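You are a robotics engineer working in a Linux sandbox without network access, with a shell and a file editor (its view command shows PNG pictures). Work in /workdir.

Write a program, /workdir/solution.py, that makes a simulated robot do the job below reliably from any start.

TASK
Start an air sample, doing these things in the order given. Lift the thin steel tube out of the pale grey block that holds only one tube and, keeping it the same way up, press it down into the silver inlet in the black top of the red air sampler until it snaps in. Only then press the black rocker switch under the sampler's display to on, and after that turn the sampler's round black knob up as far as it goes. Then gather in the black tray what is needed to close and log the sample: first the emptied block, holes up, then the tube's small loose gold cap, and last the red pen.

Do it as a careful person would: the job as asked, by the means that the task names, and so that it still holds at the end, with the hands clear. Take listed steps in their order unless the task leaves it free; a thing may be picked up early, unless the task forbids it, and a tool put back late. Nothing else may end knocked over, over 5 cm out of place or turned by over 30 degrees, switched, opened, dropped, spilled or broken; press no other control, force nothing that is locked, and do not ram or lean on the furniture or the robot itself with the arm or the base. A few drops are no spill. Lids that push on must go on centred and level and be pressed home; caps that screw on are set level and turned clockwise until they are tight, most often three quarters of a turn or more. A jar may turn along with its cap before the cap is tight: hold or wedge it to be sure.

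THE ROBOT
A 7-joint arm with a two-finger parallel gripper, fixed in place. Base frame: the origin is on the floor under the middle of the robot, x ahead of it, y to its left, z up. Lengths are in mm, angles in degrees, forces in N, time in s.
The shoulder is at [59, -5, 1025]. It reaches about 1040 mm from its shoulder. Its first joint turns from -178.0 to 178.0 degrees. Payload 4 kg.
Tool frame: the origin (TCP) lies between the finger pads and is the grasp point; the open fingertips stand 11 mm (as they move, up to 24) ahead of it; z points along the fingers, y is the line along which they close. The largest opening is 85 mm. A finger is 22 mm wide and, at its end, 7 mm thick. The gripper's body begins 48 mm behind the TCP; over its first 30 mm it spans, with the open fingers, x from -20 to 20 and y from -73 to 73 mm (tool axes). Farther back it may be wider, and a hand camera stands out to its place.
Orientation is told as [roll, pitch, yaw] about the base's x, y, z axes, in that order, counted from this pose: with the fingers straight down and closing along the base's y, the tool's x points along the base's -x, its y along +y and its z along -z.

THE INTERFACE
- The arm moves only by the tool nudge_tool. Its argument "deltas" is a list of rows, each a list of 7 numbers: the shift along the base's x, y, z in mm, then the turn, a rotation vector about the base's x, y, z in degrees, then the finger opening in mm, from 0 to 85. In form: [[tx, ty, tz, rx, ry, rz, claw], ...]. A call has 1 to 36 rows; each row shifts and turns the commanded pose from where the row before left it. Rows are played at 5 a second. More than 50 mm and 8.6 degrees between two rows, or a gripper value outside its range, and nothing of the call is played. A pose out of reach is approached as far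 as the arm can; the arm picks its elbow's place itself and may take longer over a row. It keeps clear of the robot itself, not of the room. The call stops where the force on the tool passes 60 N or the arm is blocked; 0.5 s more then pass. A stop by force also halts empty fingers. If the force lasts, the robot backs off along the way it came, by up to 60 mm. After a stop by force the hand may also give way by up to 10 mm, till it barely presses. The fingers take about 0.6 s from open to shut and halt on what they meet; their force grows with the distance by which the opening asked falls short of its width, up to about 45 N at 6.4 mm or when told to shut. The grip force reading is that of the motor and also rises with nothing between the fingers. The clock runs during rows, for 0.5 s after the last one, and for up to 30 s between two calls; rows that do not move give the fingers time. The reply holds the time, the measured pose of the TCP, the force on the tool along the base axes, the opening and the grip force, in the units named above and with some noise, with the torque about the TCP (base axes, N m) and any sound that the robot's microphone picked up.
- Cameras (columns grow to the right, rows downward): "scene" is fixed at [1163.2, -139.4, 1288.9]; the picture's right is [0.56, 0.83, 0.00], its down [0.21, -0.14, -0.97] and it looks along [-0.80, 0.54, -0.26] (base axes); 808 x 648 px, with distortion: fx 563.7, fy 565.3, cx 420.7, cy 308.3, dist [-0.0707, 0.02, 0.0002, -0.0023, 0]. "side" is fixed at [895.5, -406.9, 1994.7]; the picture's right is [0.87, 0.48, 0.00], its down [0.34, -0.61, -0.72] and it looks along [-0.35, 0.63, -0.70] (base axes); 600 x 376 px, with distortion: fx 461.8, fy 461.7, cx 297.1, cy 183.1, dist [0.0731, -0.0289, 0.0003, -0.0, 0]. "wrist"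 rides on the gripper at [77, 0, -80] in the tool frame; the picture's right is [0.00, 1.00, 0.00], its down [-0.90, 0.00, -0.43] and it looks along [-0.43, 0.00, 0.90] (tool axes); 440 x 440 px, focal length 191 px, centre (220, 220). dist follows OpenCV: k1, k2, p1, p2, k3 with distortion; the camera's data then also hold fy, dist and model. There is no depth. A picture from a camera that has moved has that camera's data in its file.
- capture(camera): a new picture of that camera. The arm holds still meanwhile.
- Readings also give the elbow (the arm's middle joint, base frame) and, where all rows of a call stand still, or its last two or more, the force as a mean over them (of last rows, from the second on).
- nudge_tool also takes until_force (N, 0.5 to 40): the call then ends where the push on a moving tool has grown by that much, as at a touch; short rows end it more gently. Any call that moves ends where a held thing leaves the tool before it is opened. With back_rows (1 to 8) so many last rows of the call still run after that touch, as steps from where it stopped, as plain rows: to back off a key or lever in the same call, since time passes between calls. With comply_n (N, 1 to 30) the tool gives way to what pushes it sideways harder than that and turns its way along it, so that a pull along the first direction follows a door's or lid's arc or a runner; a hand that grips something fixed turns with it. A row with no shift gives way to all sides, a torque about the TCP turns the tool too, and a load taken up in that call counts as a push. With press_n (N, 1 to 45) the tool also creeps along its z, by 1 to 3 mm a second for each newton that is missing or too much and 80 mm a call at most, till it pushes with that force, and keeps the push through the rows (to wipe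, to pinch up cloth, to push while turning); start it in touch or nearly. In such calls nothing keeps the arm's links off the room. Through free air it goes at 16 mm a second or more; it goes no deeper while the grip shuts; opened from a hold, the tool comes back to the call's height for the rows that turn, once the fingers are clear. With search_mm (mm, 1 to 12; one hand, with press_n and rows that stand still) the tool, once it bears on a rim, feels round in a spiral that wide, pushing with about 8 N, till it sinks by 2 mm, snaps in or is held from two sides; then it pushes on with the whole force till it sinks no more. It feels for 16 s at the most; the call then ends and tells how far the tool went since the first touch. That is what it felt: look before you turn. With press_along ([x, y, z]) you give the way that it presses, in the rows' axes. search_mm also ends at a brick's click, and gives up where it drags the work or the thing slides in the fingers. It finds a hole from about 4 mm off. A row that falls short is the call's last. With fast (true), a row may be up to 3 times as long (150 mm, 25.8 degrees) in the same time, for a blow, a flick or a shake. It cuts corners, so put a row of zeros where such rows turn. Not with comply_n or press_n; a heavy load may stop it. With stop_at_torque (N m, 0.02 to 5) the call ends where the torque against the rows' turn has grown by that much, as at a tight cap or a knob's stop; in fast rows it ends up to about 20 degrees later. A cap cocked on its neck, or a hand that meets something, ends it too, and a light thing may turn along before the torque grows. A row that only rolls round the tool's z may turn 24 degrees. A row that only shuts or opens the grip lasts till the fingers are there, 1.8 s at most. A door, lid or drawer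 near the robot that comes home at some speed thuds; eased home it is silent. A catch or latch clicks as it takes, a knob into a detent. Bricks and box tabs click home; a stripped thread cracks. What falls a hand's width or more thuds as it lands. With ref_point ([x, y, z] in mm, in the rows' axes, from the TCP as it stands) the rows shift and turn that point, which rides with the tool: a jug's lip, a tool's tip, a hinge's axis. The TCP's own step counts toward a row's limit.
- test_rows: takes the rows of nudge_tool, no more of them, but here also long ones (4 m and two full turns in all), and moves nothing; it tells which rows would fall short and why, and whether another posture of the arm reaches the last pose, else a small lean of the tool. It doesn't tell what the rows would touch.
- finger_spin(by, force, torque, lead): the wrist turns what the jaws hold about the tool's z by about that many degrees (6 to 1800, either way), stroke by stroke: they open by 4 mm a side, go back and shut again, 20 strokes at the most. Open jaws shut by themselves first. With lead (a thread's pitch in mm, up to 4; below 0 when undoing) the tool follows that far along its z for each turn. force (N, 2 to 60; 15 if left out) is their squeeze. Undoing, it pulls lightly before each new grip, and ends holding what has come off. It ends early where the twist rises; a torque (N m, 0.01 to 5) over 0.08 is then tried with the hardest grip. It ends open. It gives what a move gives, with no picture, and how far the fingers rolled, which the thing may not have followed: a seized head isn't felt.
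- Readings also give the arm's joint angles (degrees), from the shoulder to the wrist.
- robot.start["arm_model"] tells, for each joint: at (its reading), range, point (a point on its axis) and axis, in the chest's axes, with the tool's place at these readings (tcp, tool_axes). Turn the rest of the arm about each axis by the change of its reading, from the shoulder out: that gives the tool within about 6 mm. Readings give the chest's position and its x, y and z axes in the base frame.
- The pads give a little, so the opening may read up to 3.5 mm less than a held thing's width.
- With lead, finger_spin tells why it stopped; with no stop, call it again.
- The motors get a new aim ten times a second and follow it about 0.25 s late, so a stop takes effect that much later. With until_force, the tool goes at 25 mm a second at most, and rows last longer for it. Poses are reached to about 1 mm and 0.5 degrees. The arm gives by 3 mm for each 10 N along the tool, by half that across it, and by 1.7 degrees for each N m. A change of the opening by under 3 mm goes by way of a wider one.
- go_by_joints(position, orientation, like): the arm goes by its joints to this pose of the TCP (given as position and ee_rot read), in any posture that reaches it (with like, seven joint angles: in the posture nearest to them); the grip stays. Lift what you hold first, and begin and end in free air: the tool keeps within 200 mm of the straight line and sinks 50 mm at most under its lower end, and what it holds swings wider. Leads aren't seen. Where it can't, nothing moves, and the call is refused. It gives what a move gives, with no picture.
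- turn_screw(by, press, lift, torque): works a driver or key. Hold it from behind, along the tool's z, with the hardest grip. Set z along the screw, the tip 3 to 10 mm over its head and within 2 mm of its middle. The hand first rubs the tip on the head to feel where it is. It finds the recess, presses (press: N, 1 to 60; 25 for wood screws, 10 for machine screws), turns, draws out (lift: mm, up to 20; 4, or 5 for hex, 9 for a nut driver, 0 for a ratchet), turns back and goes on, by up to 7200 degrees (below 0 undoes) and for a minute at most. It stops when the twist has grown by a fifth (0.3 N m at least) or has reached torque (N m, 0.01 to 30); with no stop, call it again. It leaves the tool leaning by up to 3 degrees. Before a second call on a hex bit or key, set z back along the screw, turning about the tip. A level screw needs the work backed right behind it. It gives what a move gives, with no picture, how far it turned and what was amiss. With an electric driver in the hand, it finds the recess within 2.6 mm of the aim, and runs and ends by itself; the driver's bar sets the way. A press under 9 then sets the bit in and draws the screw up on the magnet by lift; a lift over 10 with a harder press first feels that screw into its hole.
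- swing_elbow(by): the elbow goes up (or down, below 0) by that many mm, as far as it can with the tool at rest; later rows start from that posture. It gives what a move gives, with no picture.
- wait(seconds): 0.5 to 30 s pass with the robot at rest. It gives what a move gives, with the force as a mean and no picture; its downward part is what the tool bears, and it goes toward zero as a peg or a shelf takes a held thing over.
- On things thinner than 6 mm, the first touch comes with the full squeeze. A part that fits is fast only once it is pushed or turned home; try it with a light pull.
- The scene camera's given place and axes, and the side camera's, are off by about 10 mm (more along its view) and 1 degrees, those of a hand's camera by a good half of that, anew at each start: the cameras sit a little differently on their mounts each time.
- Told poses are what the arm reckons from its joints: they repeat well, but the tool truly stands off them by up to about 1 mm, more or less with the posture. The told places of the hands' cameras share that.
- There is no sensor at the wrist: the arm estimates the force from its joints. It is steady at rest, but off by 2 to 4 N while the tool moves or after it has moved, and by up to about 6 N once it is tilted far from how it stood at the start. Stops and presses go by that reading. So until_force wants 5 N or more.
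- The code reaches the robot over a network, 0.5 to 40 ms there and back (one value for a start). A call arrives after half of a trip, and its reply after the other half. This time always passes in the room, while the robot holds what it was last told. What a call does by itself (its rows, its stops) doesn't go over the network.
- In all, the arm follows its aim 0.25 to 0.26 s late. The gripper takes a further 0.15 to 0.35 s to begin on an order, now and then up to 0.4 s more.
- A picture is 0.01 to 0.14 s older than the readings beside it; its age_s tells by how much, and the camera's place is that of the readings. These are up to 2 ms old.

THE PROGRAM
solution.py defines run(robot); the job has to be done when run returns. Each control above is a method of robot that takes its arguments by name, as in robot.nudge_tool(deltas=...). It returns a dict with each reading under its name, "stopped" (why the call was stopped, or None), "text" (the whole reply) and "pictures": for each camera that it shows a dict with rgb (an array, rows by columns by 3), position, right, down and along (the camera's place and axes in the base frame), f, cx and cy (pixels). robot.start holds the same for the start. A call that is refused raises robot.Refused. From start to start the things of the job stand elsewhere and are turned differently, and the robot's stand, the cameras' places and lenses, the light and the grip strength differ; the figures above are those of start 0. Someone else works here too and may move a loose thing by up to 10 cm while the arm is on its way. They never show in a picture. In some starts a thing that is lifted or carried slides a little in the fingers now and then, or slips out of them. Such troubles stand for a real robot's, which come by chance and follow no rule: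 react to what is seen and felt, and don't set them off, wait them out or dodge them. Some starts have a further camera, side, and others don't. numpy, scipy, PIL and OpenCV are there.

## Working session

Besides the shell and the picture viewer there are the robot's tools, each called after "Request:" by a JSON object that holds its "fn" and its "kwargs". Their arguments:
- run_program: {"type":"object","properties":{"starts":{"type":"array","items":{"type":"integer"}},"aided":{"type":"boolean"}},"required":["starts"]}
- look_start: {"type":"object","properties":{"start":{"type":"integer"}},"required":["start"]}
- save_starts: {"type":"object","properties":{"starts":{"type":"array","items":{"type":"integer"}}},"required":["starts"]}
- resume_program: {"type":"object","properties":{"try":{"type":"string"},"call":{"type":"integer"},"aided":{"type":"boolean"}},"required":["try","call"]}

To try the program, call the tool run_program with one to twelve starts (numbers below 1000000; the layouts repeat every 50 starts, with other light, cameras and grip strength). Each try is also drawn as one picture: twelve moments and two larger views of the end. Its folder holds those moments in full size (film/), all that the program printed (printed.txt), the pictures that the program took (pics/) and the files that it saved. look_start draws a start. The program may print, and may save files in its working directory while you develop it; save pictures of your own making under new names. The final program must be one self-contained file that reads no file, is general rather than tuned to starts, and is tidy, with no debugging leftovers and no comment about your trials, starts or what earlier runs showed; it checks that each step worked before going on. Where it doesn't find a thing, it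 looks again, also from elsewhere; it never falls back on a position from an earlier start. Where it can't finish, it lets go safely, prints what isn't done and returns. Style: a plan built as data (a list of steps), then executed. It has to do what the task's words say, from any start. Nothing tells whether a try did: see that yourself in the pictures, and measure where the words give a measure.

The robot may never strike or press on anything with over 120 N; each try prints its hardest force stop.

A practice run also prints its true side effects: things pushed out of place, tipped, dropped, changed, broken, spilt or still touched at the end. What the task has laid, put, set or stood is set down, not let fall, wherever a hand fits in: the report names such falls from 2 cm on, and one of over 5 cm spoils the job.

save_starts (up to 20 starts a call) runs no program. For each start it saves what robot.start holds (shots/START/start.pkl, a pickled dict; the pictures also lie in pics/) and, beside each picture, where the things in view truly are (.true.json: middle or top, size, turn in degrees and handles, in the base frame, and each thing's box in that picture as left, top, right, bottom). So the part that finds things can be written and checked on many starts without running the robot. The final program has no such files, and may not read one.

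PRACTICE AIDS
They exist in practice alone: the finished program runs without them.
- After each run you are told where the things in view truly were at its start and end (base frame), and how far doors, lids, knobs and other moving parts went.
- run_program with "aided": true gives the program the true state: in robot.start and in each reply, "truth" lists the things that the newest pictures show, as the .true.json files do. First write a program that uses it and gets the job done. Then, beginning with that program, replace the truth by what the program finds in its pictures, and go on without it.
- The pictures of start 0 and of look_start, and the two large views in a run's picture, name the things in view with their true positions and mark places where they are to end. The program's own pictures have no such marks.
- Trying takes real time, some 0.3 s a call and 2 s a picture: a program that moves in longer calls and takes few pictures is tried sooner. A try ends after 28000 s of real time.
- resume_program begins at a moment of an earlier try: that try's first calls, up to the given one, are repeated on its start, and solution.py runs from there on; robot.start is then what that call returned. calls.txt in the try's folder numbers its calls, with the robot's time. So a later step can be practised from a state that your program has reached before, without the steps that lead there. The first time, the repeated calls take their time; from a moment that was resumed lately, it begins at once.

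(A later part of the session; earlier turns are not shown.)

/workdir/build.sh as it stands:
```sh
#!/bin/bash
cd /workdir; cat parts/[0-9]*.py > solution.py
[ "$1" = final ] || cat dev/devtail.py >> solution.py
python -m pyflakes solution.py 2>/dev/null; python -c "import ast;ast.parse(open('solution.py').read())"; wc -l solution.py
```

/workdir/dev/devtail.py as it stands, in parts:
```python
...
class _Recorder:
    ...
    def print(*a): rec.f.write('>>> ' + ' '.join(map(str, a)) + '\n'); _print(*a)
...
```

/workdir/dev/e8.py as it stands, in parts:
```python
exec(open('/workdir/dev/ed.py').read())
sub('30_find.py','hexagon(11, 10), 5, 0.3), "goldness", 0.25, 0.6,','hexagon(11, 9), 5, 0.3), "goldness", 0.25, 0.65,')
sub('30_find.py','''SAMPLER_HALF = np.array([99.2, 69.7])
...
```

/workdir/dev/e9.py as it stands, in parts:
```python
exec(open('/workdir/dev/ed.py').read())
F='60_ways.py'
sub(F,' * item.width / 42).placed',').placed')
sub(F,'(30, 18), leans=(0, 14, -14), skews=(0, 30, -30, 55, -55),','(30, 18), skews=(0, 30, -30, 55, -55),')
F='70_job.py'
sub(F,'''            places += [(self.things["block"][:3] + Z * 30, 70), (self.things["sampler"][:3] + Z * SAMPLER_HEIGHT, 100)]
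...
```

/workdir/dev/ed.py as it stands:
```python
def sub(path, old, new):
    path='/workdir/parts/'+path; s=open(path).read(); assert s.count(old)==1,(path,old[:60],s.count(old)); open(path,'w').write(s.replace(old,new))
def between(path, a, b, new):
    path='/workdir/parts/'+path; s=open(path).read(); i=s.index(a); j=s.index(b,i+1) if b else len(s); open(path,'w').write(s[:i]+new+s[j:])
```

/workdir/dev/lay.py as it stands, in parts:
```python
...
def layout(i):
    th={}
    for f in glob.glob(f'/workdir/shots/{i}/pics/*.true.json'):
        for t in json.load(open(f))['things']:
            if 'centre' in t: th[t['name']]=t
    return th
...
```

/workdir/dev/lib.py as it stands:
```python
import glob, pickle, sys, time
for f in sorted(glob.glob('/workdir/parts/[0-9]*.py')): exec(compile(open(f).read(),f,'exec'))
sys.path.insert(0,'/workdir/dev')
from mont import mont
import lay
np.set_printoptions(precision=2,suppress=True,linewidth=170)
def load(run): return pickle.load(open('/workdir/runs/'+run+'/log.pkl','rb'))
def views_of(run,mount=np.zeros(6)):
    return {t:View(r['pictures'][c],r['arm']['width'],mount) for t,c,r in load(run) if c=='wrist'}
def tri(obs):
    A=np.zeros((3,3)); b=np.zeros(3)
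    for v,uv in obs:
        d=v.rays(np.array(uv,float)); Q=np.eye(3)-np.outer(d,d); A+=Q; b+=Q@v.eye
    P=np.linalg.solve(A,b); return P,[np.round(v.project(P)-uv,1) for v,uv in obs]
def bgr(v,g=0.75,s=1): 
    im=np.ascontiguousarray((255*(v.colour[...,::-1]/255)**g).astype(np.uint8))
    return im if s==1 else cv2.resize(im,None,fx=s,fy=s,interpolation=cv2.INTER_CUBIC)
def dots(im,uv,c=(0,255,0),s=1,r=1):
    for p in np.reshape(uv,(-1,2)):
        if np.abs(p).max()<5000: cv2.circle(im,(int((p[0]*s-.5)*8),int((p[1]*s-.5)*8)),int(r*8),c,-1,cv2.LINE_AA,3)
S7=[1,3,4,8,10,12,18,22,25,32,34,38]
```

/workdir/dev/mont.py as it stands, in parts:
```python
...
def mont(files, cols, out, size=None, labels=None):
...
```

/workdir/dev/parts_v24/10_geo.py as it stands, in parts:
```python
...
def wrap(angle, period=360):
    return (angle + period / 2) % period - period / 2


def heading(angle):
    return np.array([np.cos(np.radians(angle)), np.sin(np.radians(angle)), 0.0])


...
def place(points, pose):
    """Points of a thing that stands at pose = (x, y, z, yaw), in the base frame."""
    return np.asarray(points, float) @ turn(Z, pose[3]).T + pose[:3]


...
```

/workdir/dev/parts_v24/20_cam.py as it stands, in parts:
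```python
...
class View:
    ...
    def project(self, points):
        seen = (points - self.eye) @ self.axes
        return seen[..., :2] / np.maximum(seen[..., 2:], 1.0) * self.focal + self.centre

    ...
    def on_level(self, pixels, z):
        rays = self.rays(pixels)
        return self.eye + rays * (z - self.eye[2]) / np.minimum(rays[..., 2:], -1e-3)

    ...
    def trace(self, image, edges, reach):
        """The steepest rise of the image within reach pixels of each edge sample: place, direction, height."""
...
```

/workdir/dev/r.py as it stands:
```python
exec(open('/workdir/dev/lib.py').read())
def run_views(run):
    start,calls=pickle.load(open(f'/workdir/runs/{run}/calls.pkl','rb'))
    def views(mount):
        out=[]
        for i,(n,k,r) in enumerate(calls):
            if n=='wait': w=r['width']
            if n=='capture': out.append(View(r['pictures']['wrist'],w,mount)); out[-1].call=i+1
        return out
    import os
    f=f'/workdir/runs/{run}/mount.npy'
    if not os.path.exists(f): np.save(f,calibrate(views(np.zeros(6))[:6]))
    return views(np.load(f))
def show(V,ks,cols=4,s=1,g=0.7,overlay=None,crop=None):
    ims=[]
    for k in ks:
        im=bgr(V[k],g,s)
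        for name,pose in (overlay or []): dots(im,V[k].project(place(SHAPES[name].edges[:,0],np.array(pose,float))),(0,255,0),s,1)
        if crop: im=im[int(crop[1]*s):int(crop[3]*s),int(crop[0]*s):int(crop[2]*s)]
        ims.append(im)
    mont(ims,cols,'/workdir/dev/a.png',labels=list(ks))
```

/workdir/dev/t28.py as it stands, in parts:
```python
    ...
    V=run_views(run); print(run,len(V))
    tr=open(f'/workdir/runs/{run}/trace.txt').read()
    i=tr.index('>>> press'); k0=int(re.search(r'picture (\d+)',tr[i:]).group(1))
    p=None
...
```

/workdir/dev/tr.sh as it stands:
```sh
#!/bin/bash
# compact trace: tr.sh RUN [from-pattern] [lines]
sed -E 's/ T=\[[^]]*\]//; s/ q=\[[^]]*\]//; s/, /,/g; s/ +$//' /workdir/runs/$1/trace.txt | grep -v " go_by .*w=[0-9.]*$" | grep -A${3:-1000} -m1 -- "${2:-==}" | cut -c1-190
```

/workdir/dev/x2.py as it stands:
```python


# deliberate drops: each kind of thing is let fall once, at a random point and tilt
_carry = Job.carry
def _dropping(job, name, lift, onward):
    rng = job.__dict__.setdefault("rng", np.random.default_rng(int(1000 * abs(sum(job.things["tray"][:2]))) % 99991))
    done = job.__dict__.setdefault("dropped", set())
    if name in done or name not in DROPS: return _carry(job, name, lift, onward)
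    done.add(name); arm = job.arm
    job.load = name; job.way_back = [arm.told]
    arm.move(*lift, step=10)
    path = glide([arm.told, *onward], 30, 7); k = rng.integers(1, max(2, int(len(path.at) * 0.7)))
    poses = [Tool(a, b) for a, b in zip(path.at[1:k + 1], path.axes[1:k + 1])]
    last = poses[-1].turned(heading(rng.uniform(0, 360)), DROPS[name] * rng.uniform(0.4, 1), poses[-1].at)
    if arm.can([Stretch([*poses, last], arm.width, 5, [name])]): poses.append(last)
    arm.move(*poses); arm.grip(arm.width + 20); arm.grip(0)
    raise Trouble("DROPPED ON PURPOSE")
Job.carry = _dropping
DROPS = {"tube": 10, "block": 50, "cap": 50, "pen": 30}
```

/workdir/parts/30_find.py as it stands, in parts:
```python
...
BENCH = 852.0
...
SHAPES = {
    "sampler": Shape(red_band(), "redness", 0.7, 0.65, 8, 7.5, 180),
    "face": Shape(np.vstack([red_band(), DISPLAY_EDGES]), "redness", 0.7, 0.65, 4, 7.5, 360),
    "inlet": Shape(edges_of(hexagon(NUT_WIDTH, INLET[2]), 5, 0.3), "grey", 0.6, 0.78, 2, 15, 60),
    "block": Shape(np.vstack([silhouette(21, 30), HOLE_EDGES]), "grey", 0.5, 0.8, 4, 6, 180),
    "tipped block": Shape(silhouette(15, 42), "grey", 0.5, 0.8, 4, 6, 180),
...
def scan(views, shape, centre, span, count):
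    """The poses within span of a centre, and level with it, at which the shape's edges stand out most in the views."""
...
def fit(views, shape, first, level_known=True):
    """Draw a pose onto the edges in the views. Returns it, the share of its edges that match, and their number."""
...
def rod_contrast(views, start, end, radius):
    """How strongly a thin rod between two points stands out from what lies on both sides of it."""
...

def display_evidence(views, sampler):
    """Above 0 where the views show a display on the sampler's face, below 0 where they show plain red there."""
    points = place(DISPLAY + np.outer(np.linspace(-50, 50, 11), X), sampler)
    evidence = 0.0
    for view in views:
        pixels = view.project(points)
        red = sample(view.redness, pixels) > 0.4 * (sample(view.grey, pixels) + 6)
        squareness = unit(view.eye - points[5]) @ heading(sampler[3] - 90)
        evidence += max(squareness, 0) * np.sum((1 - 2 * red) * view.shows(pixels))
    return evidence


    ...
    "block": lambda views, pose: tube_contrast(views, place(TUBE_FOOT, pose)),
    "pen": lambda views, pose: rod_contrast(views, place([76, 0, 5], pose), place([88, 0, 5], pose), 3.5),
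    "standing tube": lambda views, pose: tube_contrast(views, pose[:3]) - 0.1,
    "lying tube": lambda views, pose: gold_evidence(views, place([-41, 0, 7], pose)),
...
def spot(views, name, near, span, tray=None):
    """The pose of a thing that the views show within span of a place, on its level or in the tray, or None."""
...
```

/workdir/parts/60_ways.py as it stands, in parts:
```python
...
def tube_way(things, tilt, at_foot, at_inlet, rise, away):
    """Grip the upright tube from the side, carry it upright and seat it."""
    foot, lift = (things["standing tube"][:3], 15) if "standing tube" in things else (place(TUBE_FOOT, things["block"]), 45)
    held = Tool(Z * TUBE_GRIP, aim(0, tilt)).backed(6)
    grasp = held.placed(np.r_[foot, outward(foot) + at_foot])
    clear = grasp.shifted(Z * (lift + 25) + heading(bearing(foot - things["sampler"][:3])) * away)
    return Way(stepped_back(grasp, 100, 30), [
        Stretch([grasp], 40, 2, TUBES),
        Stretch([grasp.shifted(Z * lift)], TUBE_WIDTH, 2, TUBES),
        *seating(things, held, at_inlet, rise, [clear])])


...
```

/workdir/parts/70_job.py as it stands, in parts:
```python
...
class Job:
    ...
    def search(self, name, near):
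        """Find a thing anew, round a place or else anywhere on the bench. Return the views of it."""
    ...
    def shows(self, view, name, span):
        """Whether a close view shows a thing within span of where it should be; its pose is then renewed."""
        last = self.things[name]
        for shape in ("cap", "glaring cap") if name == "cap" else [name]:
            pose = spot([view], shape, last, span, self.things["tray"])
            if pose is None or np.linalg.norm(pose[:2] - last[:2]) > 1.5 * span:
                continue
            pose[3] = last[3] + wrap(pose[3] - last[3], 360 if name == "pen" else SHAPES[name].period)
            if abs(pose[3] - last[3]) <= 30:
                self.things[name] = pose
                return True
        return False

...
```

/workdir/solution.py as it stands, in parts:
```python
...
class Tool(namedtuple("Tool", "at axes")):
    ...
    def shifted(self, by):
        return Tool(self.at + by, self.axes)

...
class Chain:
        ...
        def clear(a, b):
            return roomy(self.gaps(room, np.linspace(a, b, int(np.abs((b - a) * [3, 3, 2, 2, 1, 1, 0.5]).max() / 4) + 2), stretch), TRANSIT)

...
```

```bash
cd /workdir; cat > dev/e10.py <<'E'
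exec(open('/workdir/dev/ed.py').read())
F='60_ways.py'
sub(F,'clear = grasp.shifted(Z * (lift + 25) +','clear = grasp.shifted(Z * (lift + 10) +')
sub(F,'rise, [clear])])','rise, [clear, clear.shifted(Z * (60 - lift))])])')
E
python dev/e10.py
(OMP_NUM_THREADS=1 timeout 300 python dev/t29.py 0 12 v > /tmp/a.txt &  OMP_NUM_THREADS=1 timeout 300 python dev/t29.py 20 32 v > /tmp/b.txt; wait); cat /tmp/a.txt /tmp/b.txt | cut -c1-200
sed -i 's/DROPS = .*/DROPS = {"tube": 10}/' dev/x2.py; ./build.sh; cat dev/x2.py >> solution.py
```

```text
0 [-119.  -57.    0.] 729 start e1.00 g73.3 | e1.00 g14.7['body'] | e1.00 g11.3['body'] | e1.00 g-28.2['body']! | e1.00 g218.4[] | e1.00 g216.1[]
1 [ 250. -113.    0.] 710 start e1.00 g73.3 | e1.00 g18.0['block'] | e1.00 g17.4['block'] | e1.00 g5.7['block']! | e1.00 g218.4[] | e1.00 g216.1[]
4 [229. -11.   0.] 627 start e-0.38 g73.3 | e-0.38 g18.1['block'] | e1.00 g22.4['block'] | e1.00 g11.1['block']! | e1.00 g218.4[] | e1.00 g128.8['stand']
6 [-198.  226.    0.] 593 start e-0.94 g68.1 | e-0.94 g18.0['block'] | e0.69 g17.4['block'] | e0.70 g6.3['block']! | e1.00 g218.4[] | e1.00 g162.2['stand']
10 [194. 207.   0.] 744 start e1.00 g73.3 | e1.00 g18.0['block'] | e1.00 g17.4['block'] | e1.00 g9.2['block']! | e1.00 g218.4[] | e1.00 g107.2['stand']
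11 [-235.  -93.    0.] 752 start e1.00 g73.3 | e1.00 g13.3['block'] | e1.00 g13.3['block'] | e0.66 g8.4['block']! | e0.66 g218.4[] | e0.90 g216.1[]
11 [-225. -123.    0.] 720 start e1.00 g73.3 | e1.00 g13.3['block'] | e1.00 g13.3['block'] | e0.66 g6.6['block']! | e0.66 g218.4[] | e0.90 g216.1[]
[0.   0.85] [1. 1.]
22 [-192.  201.    0.] 670 start e0.34 g73.3 | e0.34 g18.0['block'] | e1.00 g17.5['block'] | e1.00 g9.6['block']! | e1.00 g218.4[] | e1.00 g139.8['stand']
23 [-26. 270.   0.] 726 start e1.00 g73.3 | e1.00 g18.0['block'] | e1.00 g17.4['block'] | e1.00 g7.2['block']! | e1.00 g218.4[] | e1.00 g216.1[]
24 [-107.   71.    0.] 731 start e1.00 g73.3 | e1.00 g11.3['body'] | e1.00 g9.5['body'] | e1.00 g-27.8['body']! | e1.00 g218.4[] | e1.00 g216.1[]
26 [ 62. -84.   0.] 626 start e-0.39 g29.6 | e-0.39 g-3.0['body']! | e1.00 g-12.1['body']! | e1.00 g-39.1['body']! | e1.00 g218.4[] | e1.00 g117.7['stand']
26 [ 57. -82.   0.] 630 start e-0.33 g25.1 | e-0.33 g-6.1['body']! | e1.00 g-12.1['body']! | e1.00 g-42.7['body']! | e1.00 g218.4[] | e1.00 g117.7['stand']
[0.  0.9] [1. 1.]
1580 solution.py
```

Request:
{"fn": "run_program", "kwargs": {"starts": [8,9,11,12], "aided": true}}

```text
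start 8: the program ran to its end; ended at 486 s after 291 calls; force stops 0; side effects: sorbent tube tipped; sampler knob was not taken as far as it goes; picture: runs/025_start8/film.png
truly, at the start (base frame, mm): air sampler middle [383.0, 676.0, 1025.0], turned 27.0 degrees; sampler switch middle [380.0, 571.0, 1026.0], turned to -11.0 degrees (shut -11.0, open 11.0); flow knob middle [462.0, 610.0, 1026.0], turned to -0.0 degrees (shut 0.0, open 180.0); tube block middle [59.0, 800.0, 867.0], turned 97.0 degrees; black tray top [490.0, 269.0, 854.0], turned 158.0 degrees; tube cap middle [226.0, 552.0, 858.0], turned -45.0 degrees; pen middle [228.0, 482.0, 857.0], turned -45.0 degrees; black tray middle [490.0, 269.0, 877.0], turned 158.0 degrees
truly, at the end (base frame, mm): air sampler middle [383.0, 676.0, 1025.0], turned 27.0 degrees; sampler switch middle [380.0, 571.0, 1026.0], turned to -11.0 degrees (shut -11.0, open 11.0); flow knob middle [462.0, 610.0, 1026.0], turned to -0.0 degrees (shut 0.0, open 180.0); tube block middle [59.0, 800.0, 867.0], turned 97.0 degrees; black tray top [490.0, 269.0, 854.0], turned 158.0 degrees; tube cap middle [226.0, 552.0, 858.0], turned -45.0 degrees; pen middle [228.0, 482.0, 857.0], turned -45.0 degrees; sorbent tube middle [131.0, 764.0, 856.0], turned -15.0 degrees; sampling probe middle [40.0, 1106.0, 869.0], turned -45.0 degrees; probe line middle [216.0, 1045.0, 857.0]
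truly, parts that move: sampler switch turns from -11 (shut) to 11 (open) degrees: -11 at the start, -11 to -11 on the way, -11 at the end; flow knob turns from 0 (shut) to 180 (open) degrees: -0 at the start, -0 to -0 on the way, -0 at the end; right toolbox latch turns from 0 (shut) to 100 (open) degrees: -0 at the start, -0 to -0 on the way, -0 at the end
press the tube into the inlet: DROPPED ON PURPOSE
press the tube into the inlet: the lying tube is not where it was
press the tube into the inlet: the lying tube is not where it was
press the tube into the inlet: the lying tube is not where it was
press the tube into the inlet: the lying tube is not where it was
press the tube into the inlet: the lying tube is not where it was
press the tube into the inlet: the fingers halted at 0 mm, not at 6
press the tube into the inlet: the fingers halted at 0 mm, not at 6
Not done: press the tube into the inlet; press the switch to on; turn the knob up; turn the sampler back as it stood; put the block in the tray; put the cap in the tray; put the pen in the tray; take the hand clear

start 9: the program ran to its end; ended at 636 s after 370 calls; force stops 0; side effects: sorbent tube was dropped, not set down; picture: runs/025_start9/film.png
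truly, at the start (base frame, mm): air sampler middle [355.0, 573.0, 1025.0], turned -81.0 degrees; sampler switch middle [257.0, 609.0, 1026.0], turned to -11.0 degrees (shut -11.0, open 11.0); flow knob middle [268.0, 519.0, 1026.0], turned to -0.0 degrees (shut 0.0, open 180.0); tube block middle [99.0, 682.0, 867.0], turned -76.0 degrees; black tray top [455.0, 173.0, 854.0], turned -26.0 degrees; tube cap middle [191.0, 445.0, 858.0], turned -45.0 degrees; pen middle [200.0, 342.0, 857.0], turned -110.0 degrees; black tray middle [455.0, 173.0, 877.0], turned -26.0 degrees
truly, at the end (base frame, mm): air sampler middle [355.0, 573.0, 1025.0], turned -81.0 degrees; sampler switch middle [257.0, 608.0, 1027.0], turned to 11.0 degrees (shut -11.0, open 11.0); flow knob middle [268.0, 519.0, 1026.0], turned to 180.0 degrees (shut 0.0, open 180.0); tube block middle [403.0, 199.0, 871.0], turned -116.0 degrees; black tray top [453.0, 174.0, 854.0], turned -26.0 degrees; tube cap middle [537.0, 135.0, 862.0], turned -56.0 degrees; pen middle [200.0, 342.0, 857.0], turned -110.0 degrees; record drawer middle [246.0, 451.0, 719.0], slid to 0.0 (shut 0.0, open 360.0); black tray middle [453.0, 174.0, 877.0], turned -26.0 degrees; petri dish middle [552.0, 354.0, 859.0], turned -45.0 degrees; sorbent tube middle [340.0, 570.0, 1246.0], turned 161.0 degrees
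truly, parts that move: sampler switch turns from -11 (shut) to 11 (open) degrees: -11 at the start, -11 to 11 on the way, 11 at the end; flow knob turns from 0 (shut) to 180 (open) degrees: -0 at the start, -0 to 180 on the way, 180 at the end; sample drawer slides from 0 (shut) to 360 (open) mm: 0 at the start, 0 to 0 on the way, 0 at the end; record drawer slides from 0 (shut) to 360 (open) mm: 0 at the start, 0 to 0 on the way, 0 at the end; safety drawer slides from 0 (shut) to 360 (open) mm: 0 at the start, 0 to 0 on the way, 0 at the end; lab balance tare button slides from 0 (shut) to 2 (open) mm: -0 at the start, -0 to -0 on the way, -0 at the end; lab balance side door slides from 0 (shut) to 108 (open) mm: 0 at the start, 0 to 0 on the way, 0 at the end
press the tube into the inlet: DROPPED ON PURPOSE
press the tube into the inlet: the way is no longer open
put the cap in the tray: the way is no longer open
put the pen in the tray: the pen is not where it was
put the pen in the tray: the pen is not where it was
put the pen in the tray: the pen is not where it was
put the pen in the tray: the pen is not where it was
put the pen in the tray: the pen is not where it was
put the pen in the tray: the pen is not where it was
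put the pen in the tray: the pen is not where it was
put the pen in the tray: the pen is not where it was
Not done: put the pen in the tray; take the hand clear

start 11: the program ran to its end; ended at 655 s after 373 calls; force stops 0; side effects: none; picture: runs/025_start11/film.png
truly, at the start (base frame, mm): air sampler middle [463.0, 768.0, 1025.0], turned -18.0 degrees; sampler switch middle [387.0, 697.0, 1026.0], turned to -11.0 degrees (shut -11.0, open 11.0); flow knob middle [472.0, 666.0, 1026.0], turned to -0.0 degrees (shut 0.0, open 180.0); tube block middle [169.0, 672.0, 867.0], turned -105.0 degrees; black tray top [477.0, 243.0, 854.0], turned -56.0 degrees; tube cap middle [262.0, 516.0, 858.0], turned -45.0 degrees; pen middle [339.0, 373.0, 857.0], turned -132.0 degrees; black tray middle [477.0, 243.0, 877.0], turned -56.0 degrees
truly, at the end (base frame, mm): air sampler middle [463.0, 768.0, 1025.0], turned -18.0 degrees; sampler switch middle [387.0, 697.0, 1027.0], turned to 11.0 degrees (shut -11.0, open 11.0); flow knob middle [472.0, 666.0, 1026.0], turned to 179.9 degrees (shut 0.0, open 180.0); tube block middle [445.0, 288.0, 871.0], turned -146.0 degrees; black tray top [479.0, 240.0, 854.0], turned -56.0 degrees; tube cap middle [528.0, 163.0, 862.0], turned -29.0 degrees; pen middle [483.0, 233.0, 861.0], turned -146.0 degrees
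truly, parts that move: sampler switch turns from -11 (shut) to 11 (open) degrees: -11 at the start, -11 to 11 on the way, 11 at the end; flow knob turns from 0 (shut) to 180 (open) degrees: -0 at the start, -0 to 180 on the way, 179.9 at the end; record drawer slides from 0 (shut) to 360 (open) mm: 0 at the start, 0 to 0 on the way, 0 at the end; sample drawer slides from 0 (shut) to 360 (open) mm: 0 at the start, 0 to 0 on the way, 0 at the end; safety drawer slides from 0 (shut) to 360 (open) mm: 0 at the start, 0 to 0 on the way, 0 at the end; lab balance tare button slides from 0 (shut) to 2 (open) mm: -0 at the start, -0 to -0 on the way, -0 at the end
press the tube into the inlet: DROPPED ON PURPOSE
press the tube into the inlet: the fingers halted at 0 mm, not at 6
letting go: stopped in row 3: the held thing left the tool; the commanded pose is now the measured one
press the tube into the inlet: the lying tube is not where it was
press the tube into the inlet: the lying tube is not where it was
press the tube into the inlet: the lying tube is not where it was
press the tube into the inlet: the fingers halted at 0 mm, not at 6
press the tube into the inlet: the fingers halted at 0 mm, not at 6
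letting go: stopped in row 3: the held thing left the tool; the commanded pose is now the measured one
put the block in the tray: stopped in row 8: the held thing left the tool; the commanded pose is now the measured one
The job is done.

start 12: the program ran to its end; ended at 490 s after 290 calls; force stops 0; side effects: sorbent tube tipped; sampler knob was not taken as far as it goes; picture: runs/025_start12/film.png
truly, at the start (base frame, mm): air sampler middle [478.0, 572.0, 1025.0], turned 19.0 degrees; sampler switch middle [460.0, 470.0, 1026.0], turned to -11.0 degrees (shut -11.0, open 11.0); flow knob middle [546.0, 496.0, 1026.0], turned to -0.0 degrees (shut 0.0, open 180.0); tube block middle [99.0, 607.0, 867.0], turned -104.0 degrees; black tray top [571.0, 141.0, 854.0], turned -58.0 degrees; tube cap middle [262.0, 445.0, 858.0], turned -45.0 degrees; pen middle [339.0, 334.0, 857.0], turned -172.0 degrees; black tray middle [571.0, 141.0, 877.0], turned -58.0 degrees
truly, at the end (base frame, mm): air sampler middle [478.0, 572.0, 1025.0], turned 19.0 degrees; sampler switch middle [460.0, 470.0, 1026.0], turned to -11.0 degrees (shut -11.0, open 11.0); flow knob middle [546.0, 496.0, 1026.0], turned to -0.0 degrees (shut 0.0, open 180.0); tube block middle [99.0, 607.0, 867.0], turned -104.0 degrees; black tray top [571.0, 141.0, 854.0], turned -58.0 degrees; tube cap middle [262.0, 445.0, 858.0], turned -45.0 degrees; pen middle [339.0, 334.0, 857.0], turned -172.0 degrees; sorbent tube middle [258.0, 640.0, 856.0], turned -81.0 degrees; probe line middle [251.0, 939.0, 857.0]; sampling probe middle [75.0, 1000.0, 869.0], turned -45.0 degrees
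truly, parts that move: sampler switch turns from -11 (shut) to 11 (open) degrees: -11 at the start, -11 to -11 on the way, -11 at the end; flow knob turns from 0 (shut) to 180 (open) degrees: -0 at the start, -0 to -0 on the way, -0 at the end
press the tube into the inlet: DROPPED ON PURPOSE
press the tube into the inlet: the lying tube is not where it was
press the tube into the inlet: the lying tube is not where it was
press the tube into the inlet: the lying tube is not where it was
press the tube into the inlet: the lying tube is not where it was
press the tube into the inlet: the lying tube is not where it was
press the tube into the inlet: the lying tube is not where it was
press the tube into the inlet: the lying tube is not where it was
Not done: press the tube into the inlet; press the switch to on; turn the knob up; turn the sampler back as it stood; put the block in the tray; put the cap in the tray; put the pen in the tray; take the hand clear
```

```bash
cd /workdir; for r in 025_start9 024_start39 024_start27 024_start16 024_start17; do echo "## $r"; dev/tr.sh $r "== put the pen" 40 | grep -v nudge | head -16; done
```

```text
## 025_start9
== put the pen in the tray
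-- gather_way ('pen',Grip(side=180,tilt=0,lean=0,skew=0,spot=14,opening=32),(-15,0,90),0,0)
247 picture 36
250 picture 37
>>> put the pen in the tray: the pen is not where it was
255 picture 38
259 picture 39
-- gather_way ('pen',Grip(side=180,tilt=0,lean=0,skew=0,spot=14,opening=32),(-15,0,90),0,0)
264 picture 40
267 picture 41
>>> put the pen in the tray: the pen is not where it was
272 picture 42
276 picture 43
-- gather_way ('pen',Grip(side=180,tilt=0,lean=0,skew=0,spot=14,opening=32),(-15,0,90),0,0)
281 picture 44
284 picture 45
## 024_start39
== put the pen in the tray
-- gather_way ('pen',Grip(side=180,tilt=0,lean=0,spot=14,opening=32),(0,-38,0),180,0)
235 picture 31
238 picture 32
>>> put the pen in the tray: the pen is not where it was
243 picture 33
248 picture 34
-- gather_way ('pen',Grip(side=180,tilt=18,lean=0,spot=14,opening=32),(0,-38,0),180,0)
253 picture 35
256 picture 36
>>> put the pen in the tray: the pen is not where it was
261 picture 37
266 picture 38
-- gather_way ('pen',Grip(side=180,tilt=18,lean=0,spot=14,opening=32),(0,-38,0),180,0)
271 picture 39
274 picture 40
## 024_start27
== put the pen in the tray
-- gather_way ('pen',Grip(side=180,tilt=0,lean=0,spot=14,opening=32),(0,-38,0),180,0)
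150 picture 22
153 picture 23
>>> put the pen in the tray: the pen is not where it was
158 picture 24
163 picture 25
-- gather_way ('pen',Grip(side=0,tilt=0,lean=0,spot=14,opening=32),(0,-38,0),0,0)
168 picture 26
>>> put the pen in the tray: the pen is not where it was
172 picture 27
177 picture 28
-- gather_way ('pen',Grip(side=180,tilt=0,lean=0,spot=14,opening=32),(0,-38,0),180,0)
182 picture 29
185 picture 30
194 picture 31
## 024_start16
== put the pen in the tray
-- gather_way ('pen',Grip(side=0,tilt=0,lean=0,spot=14,opening=32),(0,-38,0),0,0)
160 picture 22
163 picture 23
>>> put the pen in the tray: the pen is not where it was
168 picture 24
172 picture 25
-- gather_way ('pen',Grip(side=0,tilt=0,lean=0,spot=14,opening=32),(0,-38,0),0,0)
177 picture 26
180 picture 27
189 picture 28
... tray pen 1.0 29
   sampler=[403.3,660.5,853.7,326.7] tray=[651.3,151.5,852.0,53.2] block=[626.1,171.1,856.0,233.3] cap=[597.1,79.8,856.0,355.8] pen=[670.8,111.5,856.0,52.9]
== take the hand clear
   sampler=[403.3,660.5,853.7,326.7] tray=[651.3,151.5,852.0,53.2] block=[626.1,171.1,856.0,233.3] cap=[597.1,79.8,856.0,355.8] pen=[670.8,111.5,856.0,52.9]
>>> The job is done.
## 024_start17
== put the pen in the tray
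-- gather_way ('pen',Grip(side=0,tilt=0,lean=0,spot=14,opening=32),(-15,0,90),180,0)
150 picture 24
153 picture 25
>>> put the pen in the tray: the pen is not where it was
158 picture 26
162 picture 27
-- gather_way ('pen',Grip(side=0,tilt=0,lean=0,spot=14,opening=32),(-15,0,90),180,0)
167 picture 28
170 picture 29
179 picture 30
... tray pen 0.96 26
   sampler=[457.8,610.4,853.0,229.3] tray=[638.2,100.1,852.0,99.4] block=[630.6,158.2,856.0,369.0] cap=[652.4,10.7,856.0,324.2] pen=[617.5,79.3,856.0,369.0]
== take the hand clear
   sampler=[457.8,610.4,853.0,229.3] tray=[638.2,100.1,852.0,99.4] block=[630.6,158.2,856.0,369.0] cap=[652.4,10.7,856.0,324.2] pen=[617.5,79.3,856.0,369.0]
>>> The job is done.
```

```bash
cd /workdir; cat > dev/t27.py <<'E'
exec(open('/workdir/dev/r.py').read())
ims=[];lab=[]
for run,k in (('025_start9',36),('025_start9',40),('024_start39',31),('024_start39',35),('024_start27',22),('024_start16',22),('024_start17',24),('024_start17',28)):
    V=run_views(run)
    p=spot([V[k]],'pen',V[k].on_level(np.array([220,200.]),BENCH),100); 
    if p is None: print(run,k,'none'); p=np.r_[V[k].tcp[:2],BENCH,0]
    sh=SHAPES['pen']; f=fit([V[k+1]],sh,p); s=list(scan([V[k+1]],sh,p,6,1))[0]; g=fit([V[k+1]],sh,s)
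    print(run,k,p,'fit',f[0]-p,f[1:],'scan',s-p,g[0]-p,g[1:])
    im=bgr(V[k+1],0.7,1); dots(im,V[k+1].project(place(sh.edges[:,0],p)),(0,255,0),1,1); ims.append(im[60:400,60:380]); lab.append(f'{run[-4:]} {k+1}')
mont(ims,4,'/workdir/dev/a.png',labels=lab)
E
python dev/t27.py
```

```text
025_start9 36 [208.14 360.2  852.   249.42] fit [-0.06  0.38  0.   -0.01] (np.float64(1.0), np.int64(22)) scan [   0.      0.      0.   -177.42] [  -0.08    0.36    0.   -180.  ] (np.float64(1.0), np.int64(22))
025_start9 40 [208.18 359.98 852.   249.17] fit [0.3  0.64 0.   0.35] (np.float64(1.0), np.int64(22)) scan [   0.      0.      0.   -177.17] [   0.3     0.64    0.   -179.67] (np.float64(1.0), np.int64(22))
024_start39 31 [560.62  61.12 852.   183.21] fit [0. 0. 0. 0.] (np.float64(0.0), np.int64(0)) scan [  -6.     -3.      0.   -123.21] [  -6.     -3.      0.   -123.21] (np.float64(0.0), np.int64(0))
024_start39 35 [611.6  124.14 852.   179.95] fit [-0.26 -0.35  0.   -0.4 ] (np.float64(1.0), np.int64(22)) scan [  -3.      0.      0.   -179.95] [  -0.32   -0.35    0.   -180.42] (np.float64(1.0), np.int64(22))
024_start27 22 [339.71 385.48 852.   207.07] fit [0. 0. 0. 0.] (np.float64(0.0), np.int64(0)) scan [ -6.    -6.     0.   -75.07] [ -6.    -6.     0.   -75.07] (np.float64(0.0), np.int64(0))
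024_start16 22 [251.88 317.5  852.    70.37] fit [0. 0. 0. 0.] (np.float64(0.0), np.int64(0)) scan [ -6.     6.     0.   -10.37] [ -6.     6.     0.   -10.37] (np.float64(0.0), np.int64(0))
024_start17 24 [219.46 347.06 852.   116.61] fit [0. 0. 0. 0.] (np.float64(0.0), np.int64(0)) scan [  6.     3.     0.   -32.61] [  6.     3.     0.   -32.61] (np.float64(0.0), np.int64(0))
024_start17 28 [282.29 342.42 852.   114.07] fit [ 0.48 -0.64  0.   -0.07] (np.float64(1.0), np.int64(22)) scan [ 0.    0.    0.   -0.07] [ 0.48 -0.63  0.   -0.05] (np.float64(1.0), np.int64(22))
```

View /workdir/dev/a.png

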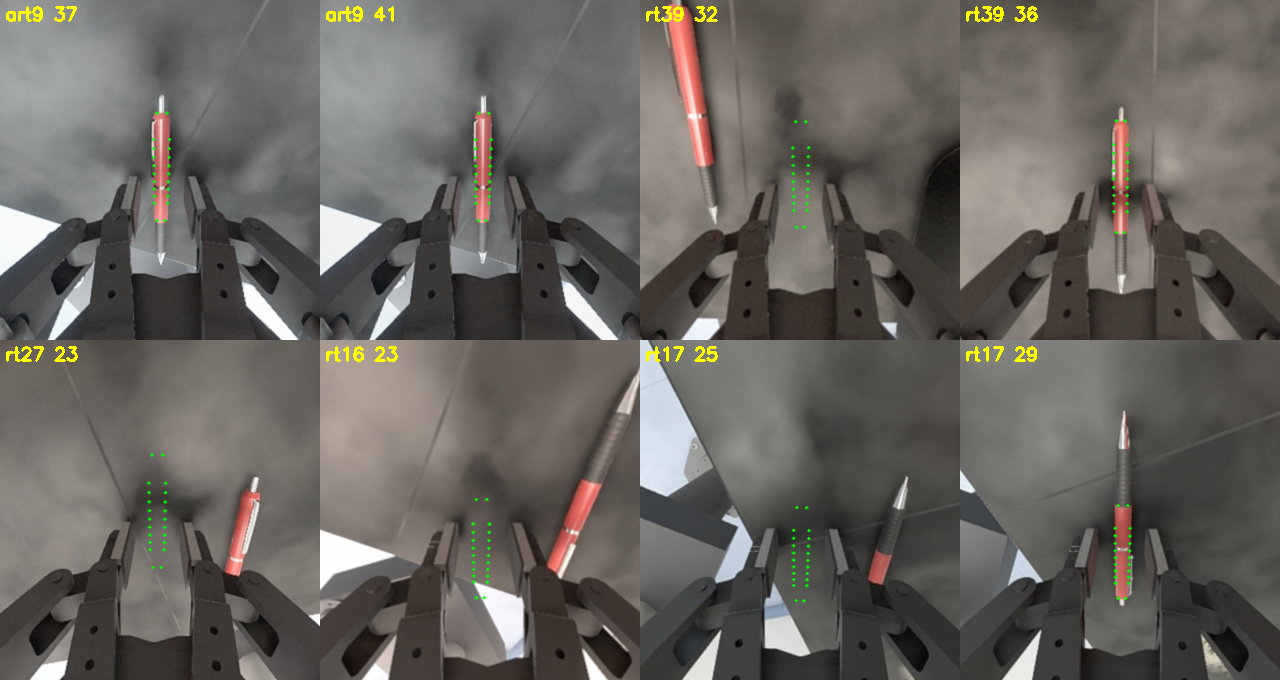

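```bash
cd /workdir; cat > dev/t30.py <<'E'
exec(open('/workdir/dev/r.py').read())
import re,os
def L(vs,p,a,b,r,z=5): return rod_contrast(vs,place([a,0,z],p),place([b,0,z],p),r)
for d in sorted(glob.glob('/workdir/runs/0[12]*')):
    run=os.path.basename(d)
    if run<'017' or not os.path.exists(d+'/calls.pkl'): continue
    tr=open(d+'/trace.txt').read()
    if '== find the things' not in tr or '== put the pen' not in tr: continue
    s=int(run.split('start')[1])%50; T=lay.layout(s); t=T['pen']; yaw=t['yaw']
    V=run_views(run); p0=np.r_[t['centre'][:2]-heading(yaw)[:2]*21.6,852,yaw]
    out=f'{run[:3]}_{s:<2d}'
    def rep(vs,near,span):
        p=spot(vs,'pen',near,span)
        if p is None: return ' | none'
        p[3]=yaw+wrap(p[3]-yaw,180); q=p+[0,0,0,180]
        return f' | {L(vs,p,76,88,3.5):5.2f} {L(vs,q,76,88,3.5):5.2f} g{L(vs,p,45,68,5):5.2f} {L(vs,q,52,75,5):5.2f}'
    out+=rep(V[:6],p0,30)
    k=int(re.search(r'picture (\d+)',tr[tr.index('== put the pen'):]).group(1))
    out+=rep([V[k]],p0,30)+rep([V[k+1]],p0,30)
    print(out,flush=True)
E
timeout 560 python dev/t30.py
```

```text
017_1  |  0.99  0.03 g 0.25 -0.01 |  0.76  0.01 g 0.22  0.02 |  1.03  0.02 g 0.33  0.06
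017_10 |  1.15  0.00 g 0.19  0.08 |  0.95 -0.03 g 0.20 -0.06 |  0.73 -0.03 g 0.29  0.05
017_13 |  0.38  0.00 g 0.18 -0.02 |  0.81 -0.01 g 0.09  0.01 |  0.88  0.00 g 0.29  0.00
017_2  |  0.66 -0.02 g 0.12  0.04 |  1.25 -0.03 g 0.19 -0.01 |  1.28 -0.04 g 0.17 -0.07
022_4  |  0.27  0.00 g 0.07 -0.01 |  0.84  0.03 g 0.39  0.02 |  1.18  0.00 g 0.44  0.32
022_3  |  0.94 -0.06 g 0.32 -0.01 |  1.01 -0.02 g 0.43 -0.04 |  0.73 -0.05 g 0.41 -0.09
022_5  |  0.54 -0.01 g 0.27 -0.01 |  1.06 -0.05 g 0.25 -0.06 |  1.04 -0.08 g 0.18 -0.07
022_10 |  1.25  0.00 g 0.21  0.09 |  0.89  0.01 g 0.24 -0.02 |  0.92  0.00 g 0.25  0.02
022_14 |  0.78  0.01 g 0.11  0.01 |  1.03  0.07 g 0.16  0.06 |  0.95  0.13 g 0.17  0.03
022_21 |  0.04 -0.01 g 0.14 -0.01 |  0.37  0.01 g 0.19  0.03 |  0.62  0.00 g 0.25  0.03
022_23 |  0.83  0.00 g 0.08  0.04 |  0.58 -0.03 g 0.17 -0.04 |  0.85 -0.04 g 0.19 -0.09
022_25 |  0.52  0.01 g 0.07  0.01 |  1.04 -0.04 g 0.30 -0.04 |  0.95 -0.07 g 0.38 -0.14
022_29 |  0.54  0.01 g 0.25  0.01 |  0.42 -0.04 g 0.59 -0.05 |  0.65 -0.02 g 0.58 -0.06
022_31 |  0.67 -0.02 g 0.27 -0.01 |  1.13 -0.03 g 0.21 -0.02 |  1.08 -0.03 g 0.47 -0.03
022_38 |  0.53  0.00 g 0.10  0.02 |  0.67 -0.01 g 0.39 -0.07 |  0.86 -0.05 g 0.38 -0.11
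022_39 |  0.95 -0.02 g 0.12  0.01 |  0.81 -0.02 g 0.36 -0.05 |  0.51 -0.06 g 0.39 -0.06
024_16 |  0.59 -0.00 g 0.14 -0.00 |  1.17  0.03 g 0.18  0.01 | none
024_17 |  0.80  0.00 g 0.24 -0.01 |  0.87  0.14 g 0.14 -0.00 | none
024_21 |  0.04 -0.01 g 0.21 -0.01 |  0.44  0.00 g 0.31  0.04 |  0.81  0.00 g 0.19  0.00
024_27 |  0.96  0.03 g 0.17  0.03 |  0.86 -0.01 g 0.42  0.00 | none
024_29 |  0.36  0.01 g 0.19  0.02 |  0.23 -0.04 g 0.47 -0.07 |  0.55 -0.03 g 0.61 -0.09
024_35 |  0.76 -0.00 g 0.23 -0.01 |  1.05 -0.01 g 0.35 -0.03 |  0.97 -0.05 g 0.37 -0.03
024_39 |  0.92 -0.03 g 0.14  0.01 |  0.70 -0.02 g 0.39 -0.04 | none
025_11 |  0.84 -0.01 g 0.14 -0.01 |  0.77  0.00 g 0.26 -0.02 |  0.41  0.01 g 0.29  0.02
025_9  |  0.60  0.01 g 0.29  0.04 |  0.66  0.02 g 0.46  0.06 |  0.00  0.03 g 0.24  0.25
```

```bash
cd /workdir; cat > dev/e11.py <<'E'
exec(open('/workdir/dev/ed.py').read())
F='30_find.py'
sub(F,'''    "pen": lambda views, pose: rod_contrast(views, place([76, 0, 5], pose), place([88, 0, 5], pose), 3.5),
''','''    "pen": nib_evidence,
''')
sub(F,'''def display_evidence''','''def nib_evidence(views, pose):
    """Above 0 where the views show the pen's dark grip and bright nib ahead of its red part, below 0 where behind it."""
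    return sum(side * rod_contrast(views, *place([[side * start, 0, 5], [side * end, 0, 5]], pose), radius)
               for side in (1, -1) for start, end, radius in ((52, 68, 5), (76, 88, 3.5)))


def display_evidence''')
F='70_job.py'
sub(F,'''wrap(pose[3] - last[3], 360 if name == "pen" else SHAPES[name].period)
            if abs(pose[3] - last[3]) <= 30:''','''wrap(pose[3] - last[3], SHAPES[name].period)
            if abs(pose[3] - last[3]) <= 30 and (name != "pen" or nib_evidence([view], pose) > -0.4):''')
E
python dev/e11.py; for r in 025_start8 025_start12 025_start11; do echo "## $r"; dev/tr.sh $r "DROPPED" 110 | grep -v "nudge" | grep -B1 -A1 -E "^(--|>>>)" | grep -v '^--$' | cut -c1-140| head -34; done
```

```text
## 025_start8
>>> press the tube into the inlet: DROPPED ON PURPOSE
98 picture 9
113 picture 12
-- gather_way ('lying tube',Grip(side=0,tilt=18,lean=0,skew=0,spot=8,opening=30),(0,0,120),180,70)
118 picture 13
>>> press the tube into the inlet: the lying tube is not where it was
122 picture 14
134 picture 15
-- gather_way ('lying tube',Grip(side=0,tilt=18,lean=0,skew=0,spot=8,opening=30),(0,0,120),180,70)
143 picture 16
>>> press the tube into the inlet: the lying tube is not where it was
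147 picture 17
157 picture 18
-- gather_way ('lying tube',Grip(side=0,tilt=18,lean=0,skew=0,spot=8,opening=30),(0,0,120),180,70)
166 picture 19
>>> press the tube into the inlet: the lying tube is not where it was
170 picture 20
180 picture 21
-- gather_way ('lying tube',Grip(side=0,tilt=18,lean=0,skew=0,spot=8,opening=30),(0,0,120),180,70)
189 picture 22
>>> press the tube into the inlet: the lying tube is not where it was
193 picture 23
203 picture 24
-- gather_way ('lying tube',Grip(side=0,tilt=18,lean=0,skew=0,spot=8,opening=30),(0,0,120),180,70)
212 picture 25
>>> press the tube into the inlet: the lying tube is not where it was
216 picture 26
238 picture 29
-- tube_way (70,0,0,0.5,0)
247 picture 30
250 picture 31
>>> press the tube into the inlet: the fingers halted at 0 mm,not at 6
258 picture 32
277 picture 35
## 025_start12
>>> press the tube into the inlet: DROPPED ON PURPOSE
71 picture 10
107 picture 15
-- lying_tube_way (94,-25,0.6,0)
114 picture 16
>>> press the tube into the inlet: the lying tube is not where it was
118 picture 17
135 picture 20
-- lying_tube_way (94,-25,0.6,0)
142 picture 21
>>> press the tube into the inlet: the lying tube is not where it was
146 picture 22
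164 picture 25
-- lying_tube_way (94,-25,0.6,0)
173 picture 26
>>> press the tube into the inlet: the lying tube is not where it was
177 picture 27
198 picture 30
-- lying_tube_way (94,-25,0.6,0)
204 picture 31
>>> press the tube into the inlet: the lying tube is not where it was
208 picture 32
225 picture 35
-- lying_tube_way (94,-25,0.6,0)
233 picture 36
>>> press the tube into the inlet: the lying tube is not where it was
237 picture 37
256 picture 40
-- lying_tube_way (94,-25,0.6,0)
262 picture 41
>>> press the tube into the inlet: the lying tube is not where it was
266 picture 42
284 picture 45
-- lying_tube_way (94,-25,0.6,0)
## 025_start11
>>> press the tube into the inlet: DROPPED ON PURPOSE
71 picture 10
100 picture 13
-- gather_way ('lying tube',Grip(side=0,tilt=50,lean=0,skew=-30,spot=8,opening=30),(0,0,0),0,140)
107 picture 14
>>> press the tube into the inlet: the fingers halted at 0 mm,not at 6
>>> letting go: stopped in row 3: the held thing left the tool; the commanded pose is now the measured one
118 picture 15
122 picture 16
-- gather_way ('lying tube',Grip(side=0,tilt=36,lean=0,skew=-30,spot=8,opening=30),(0,0,90),180,140)
126 picture 17
>>> press the tube into the inlet: the lying tube is not where it was
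131 picture 18
135 picture 19
-- gather_way ('lying tube',Grip(side=0,tilt=36,lean=0,skew=-30,spot=8,opening=30),(0,0,90),180,140)
139 picture 20
>>> press the tube into the inlet: the lying tube is not where it was
145 picture 21
149 picture 22
-- gather_way ('lying tube',Grip(side=0,tilt=36,lean=0,skew=-30,spot=8,opening=30),(0,0,90),180,140)
153 picture 23
>>> press the tube into the inlet: the lying tube is not where it was
159 picture 24
163 picture 25
-- gather_way ('lying tube',Grip(side=0,tilt=36,lean=0,skew=-30,spot=8,opening=30),(0,0,90),180,140)
167 picture 26
>>> press the tube into the inlet: the fingers halted at 0 mm,not at 6
177 picture 27
181 picture 28
-- gather_way ('lying tube',Grip(side=0,tilt=36,lean=0,skew=-30,spot=8,opening=30),(0,0,90),180,140)
185 picture 29
>>> press the tube into the inlet: the fingers halted at 0 mm,not at 6
>>> letting go: stopped in row 3: the held thing left the tool; the commanded pose is now the measured one
196 picture 30
```

```bash
cd /workdir; cat > dev/t27.py <<'E'
exec(open('/workdir/dev/r.py').read())
ims=[];lab=[]
for run,p,ks in (('025_start8',[131,764,852,-15],(11,12,13,14,15,30)),('025_start12',[258,640,852,-81],(12,13,14,15,16,21)),('025_start11',None,(12,13,14,17,20,26))):
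    V=run_views(run)
    for k in ks:
        v=V[k]
        if p is None: q=spot(V[12:14] if k<15 else V[15:17],'lying tube',np.array([300,730,852.]),160)
        else: q=np.array(p,float)
        sh=SHAPES['lying tube']; f=fit([v],sh,q); print(run,k,f)
        s=2; c=np.clip(v.project(q[:3]),55,385); im=bgr(v,0.7,s); dots(im,v.project(place(sh.edges[:,0],f[0])),(0,255,0),s,0.7)
        ims.append(im[int(c[1]*s)-110:int(c[1]*s)+110,int(c[0]*s)-110:int(c[0]*s)+110]); lab.append(f'{run[-2:]} {k}')
mont(ims,6,'/workdir/dev/a.png',labels=lab)
E
python dev/t27.py
```

```text
025_start8 11 (array([131.21, 764.17, 852.  , -51.  ]), np.float64(0.19230769230769232), np.int64(5))
025_start8 12 (array([130.79, 763.25, 852.  , -15.31]), np.float64(0.038461538461538464), np.int64(1))
025_start8 13 (array([131., 764., 852., -15.]), np.float64(0.0), np.int64(0))
025_start8 14 (array([134.22, 764.82, 852.  , -16.13]), np.float64(0.07692307692307693), np.int64(2))
025_start8 15 (array([130.33, 761.47, 852.  , -15.  ]), np.float64(0.038461538461538464), np.int64(1))
025_start8 30 (array([133.05, 766.99, 852.  , -12.33]), np.float64(0.11538461538461539), np.int64(3))
025_start12 12 (array([258., 640., 852., -81.]), np.float64(0.0), np.int64(0))
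025_start12 13 (array([258.51, 640.08, 852.  , -85.02]), np.float64(0.07692307692307693), np.int64(2))
025_start12 14 (array([ 252.58,  640.83,  852.  , -108.82]), np.float64(0.19230769230769232), np.int64(5))
025_start12 15 (array([258., 640., 852., -81.]), np.float64(0.0), np.int64(0))
025_start12 16 (array([258., 640., 852., -81.]), np.float64(0.0), np.int64(0))
025_start12 21 (array([258., 640., 852., -81.]), np.float64(0.0), np.int64(0))
025_start11 12 (array([308.26, 807.08, 852.  ,  89.97]), np.float64(1.0), np.int64(26))
025_start11 13 (array([308.54, 806.11, 852.  ,  89.88]), np.float64(1.0), np.int64(26))
025_start11 14 (array([308.74, 805.16, 852.  ,  91.49]), np.float64(0.8846153846153846), np.int64(23))
025_start11 17 (array([307.15, 804.28, 852.  ,  80.09]), np.float64(0.6923076923076923), np.int64(18))
025_start11 20 (array([305.5 , 804.2 , 852.  ,  79.02]), np.float64(0.7307692307692307), np.int64(19))
025_start11 26 (array([305.73, 804.15, 852.  ,  78.79]), np.float64(0.8461538461538461), np.int64(22))
```

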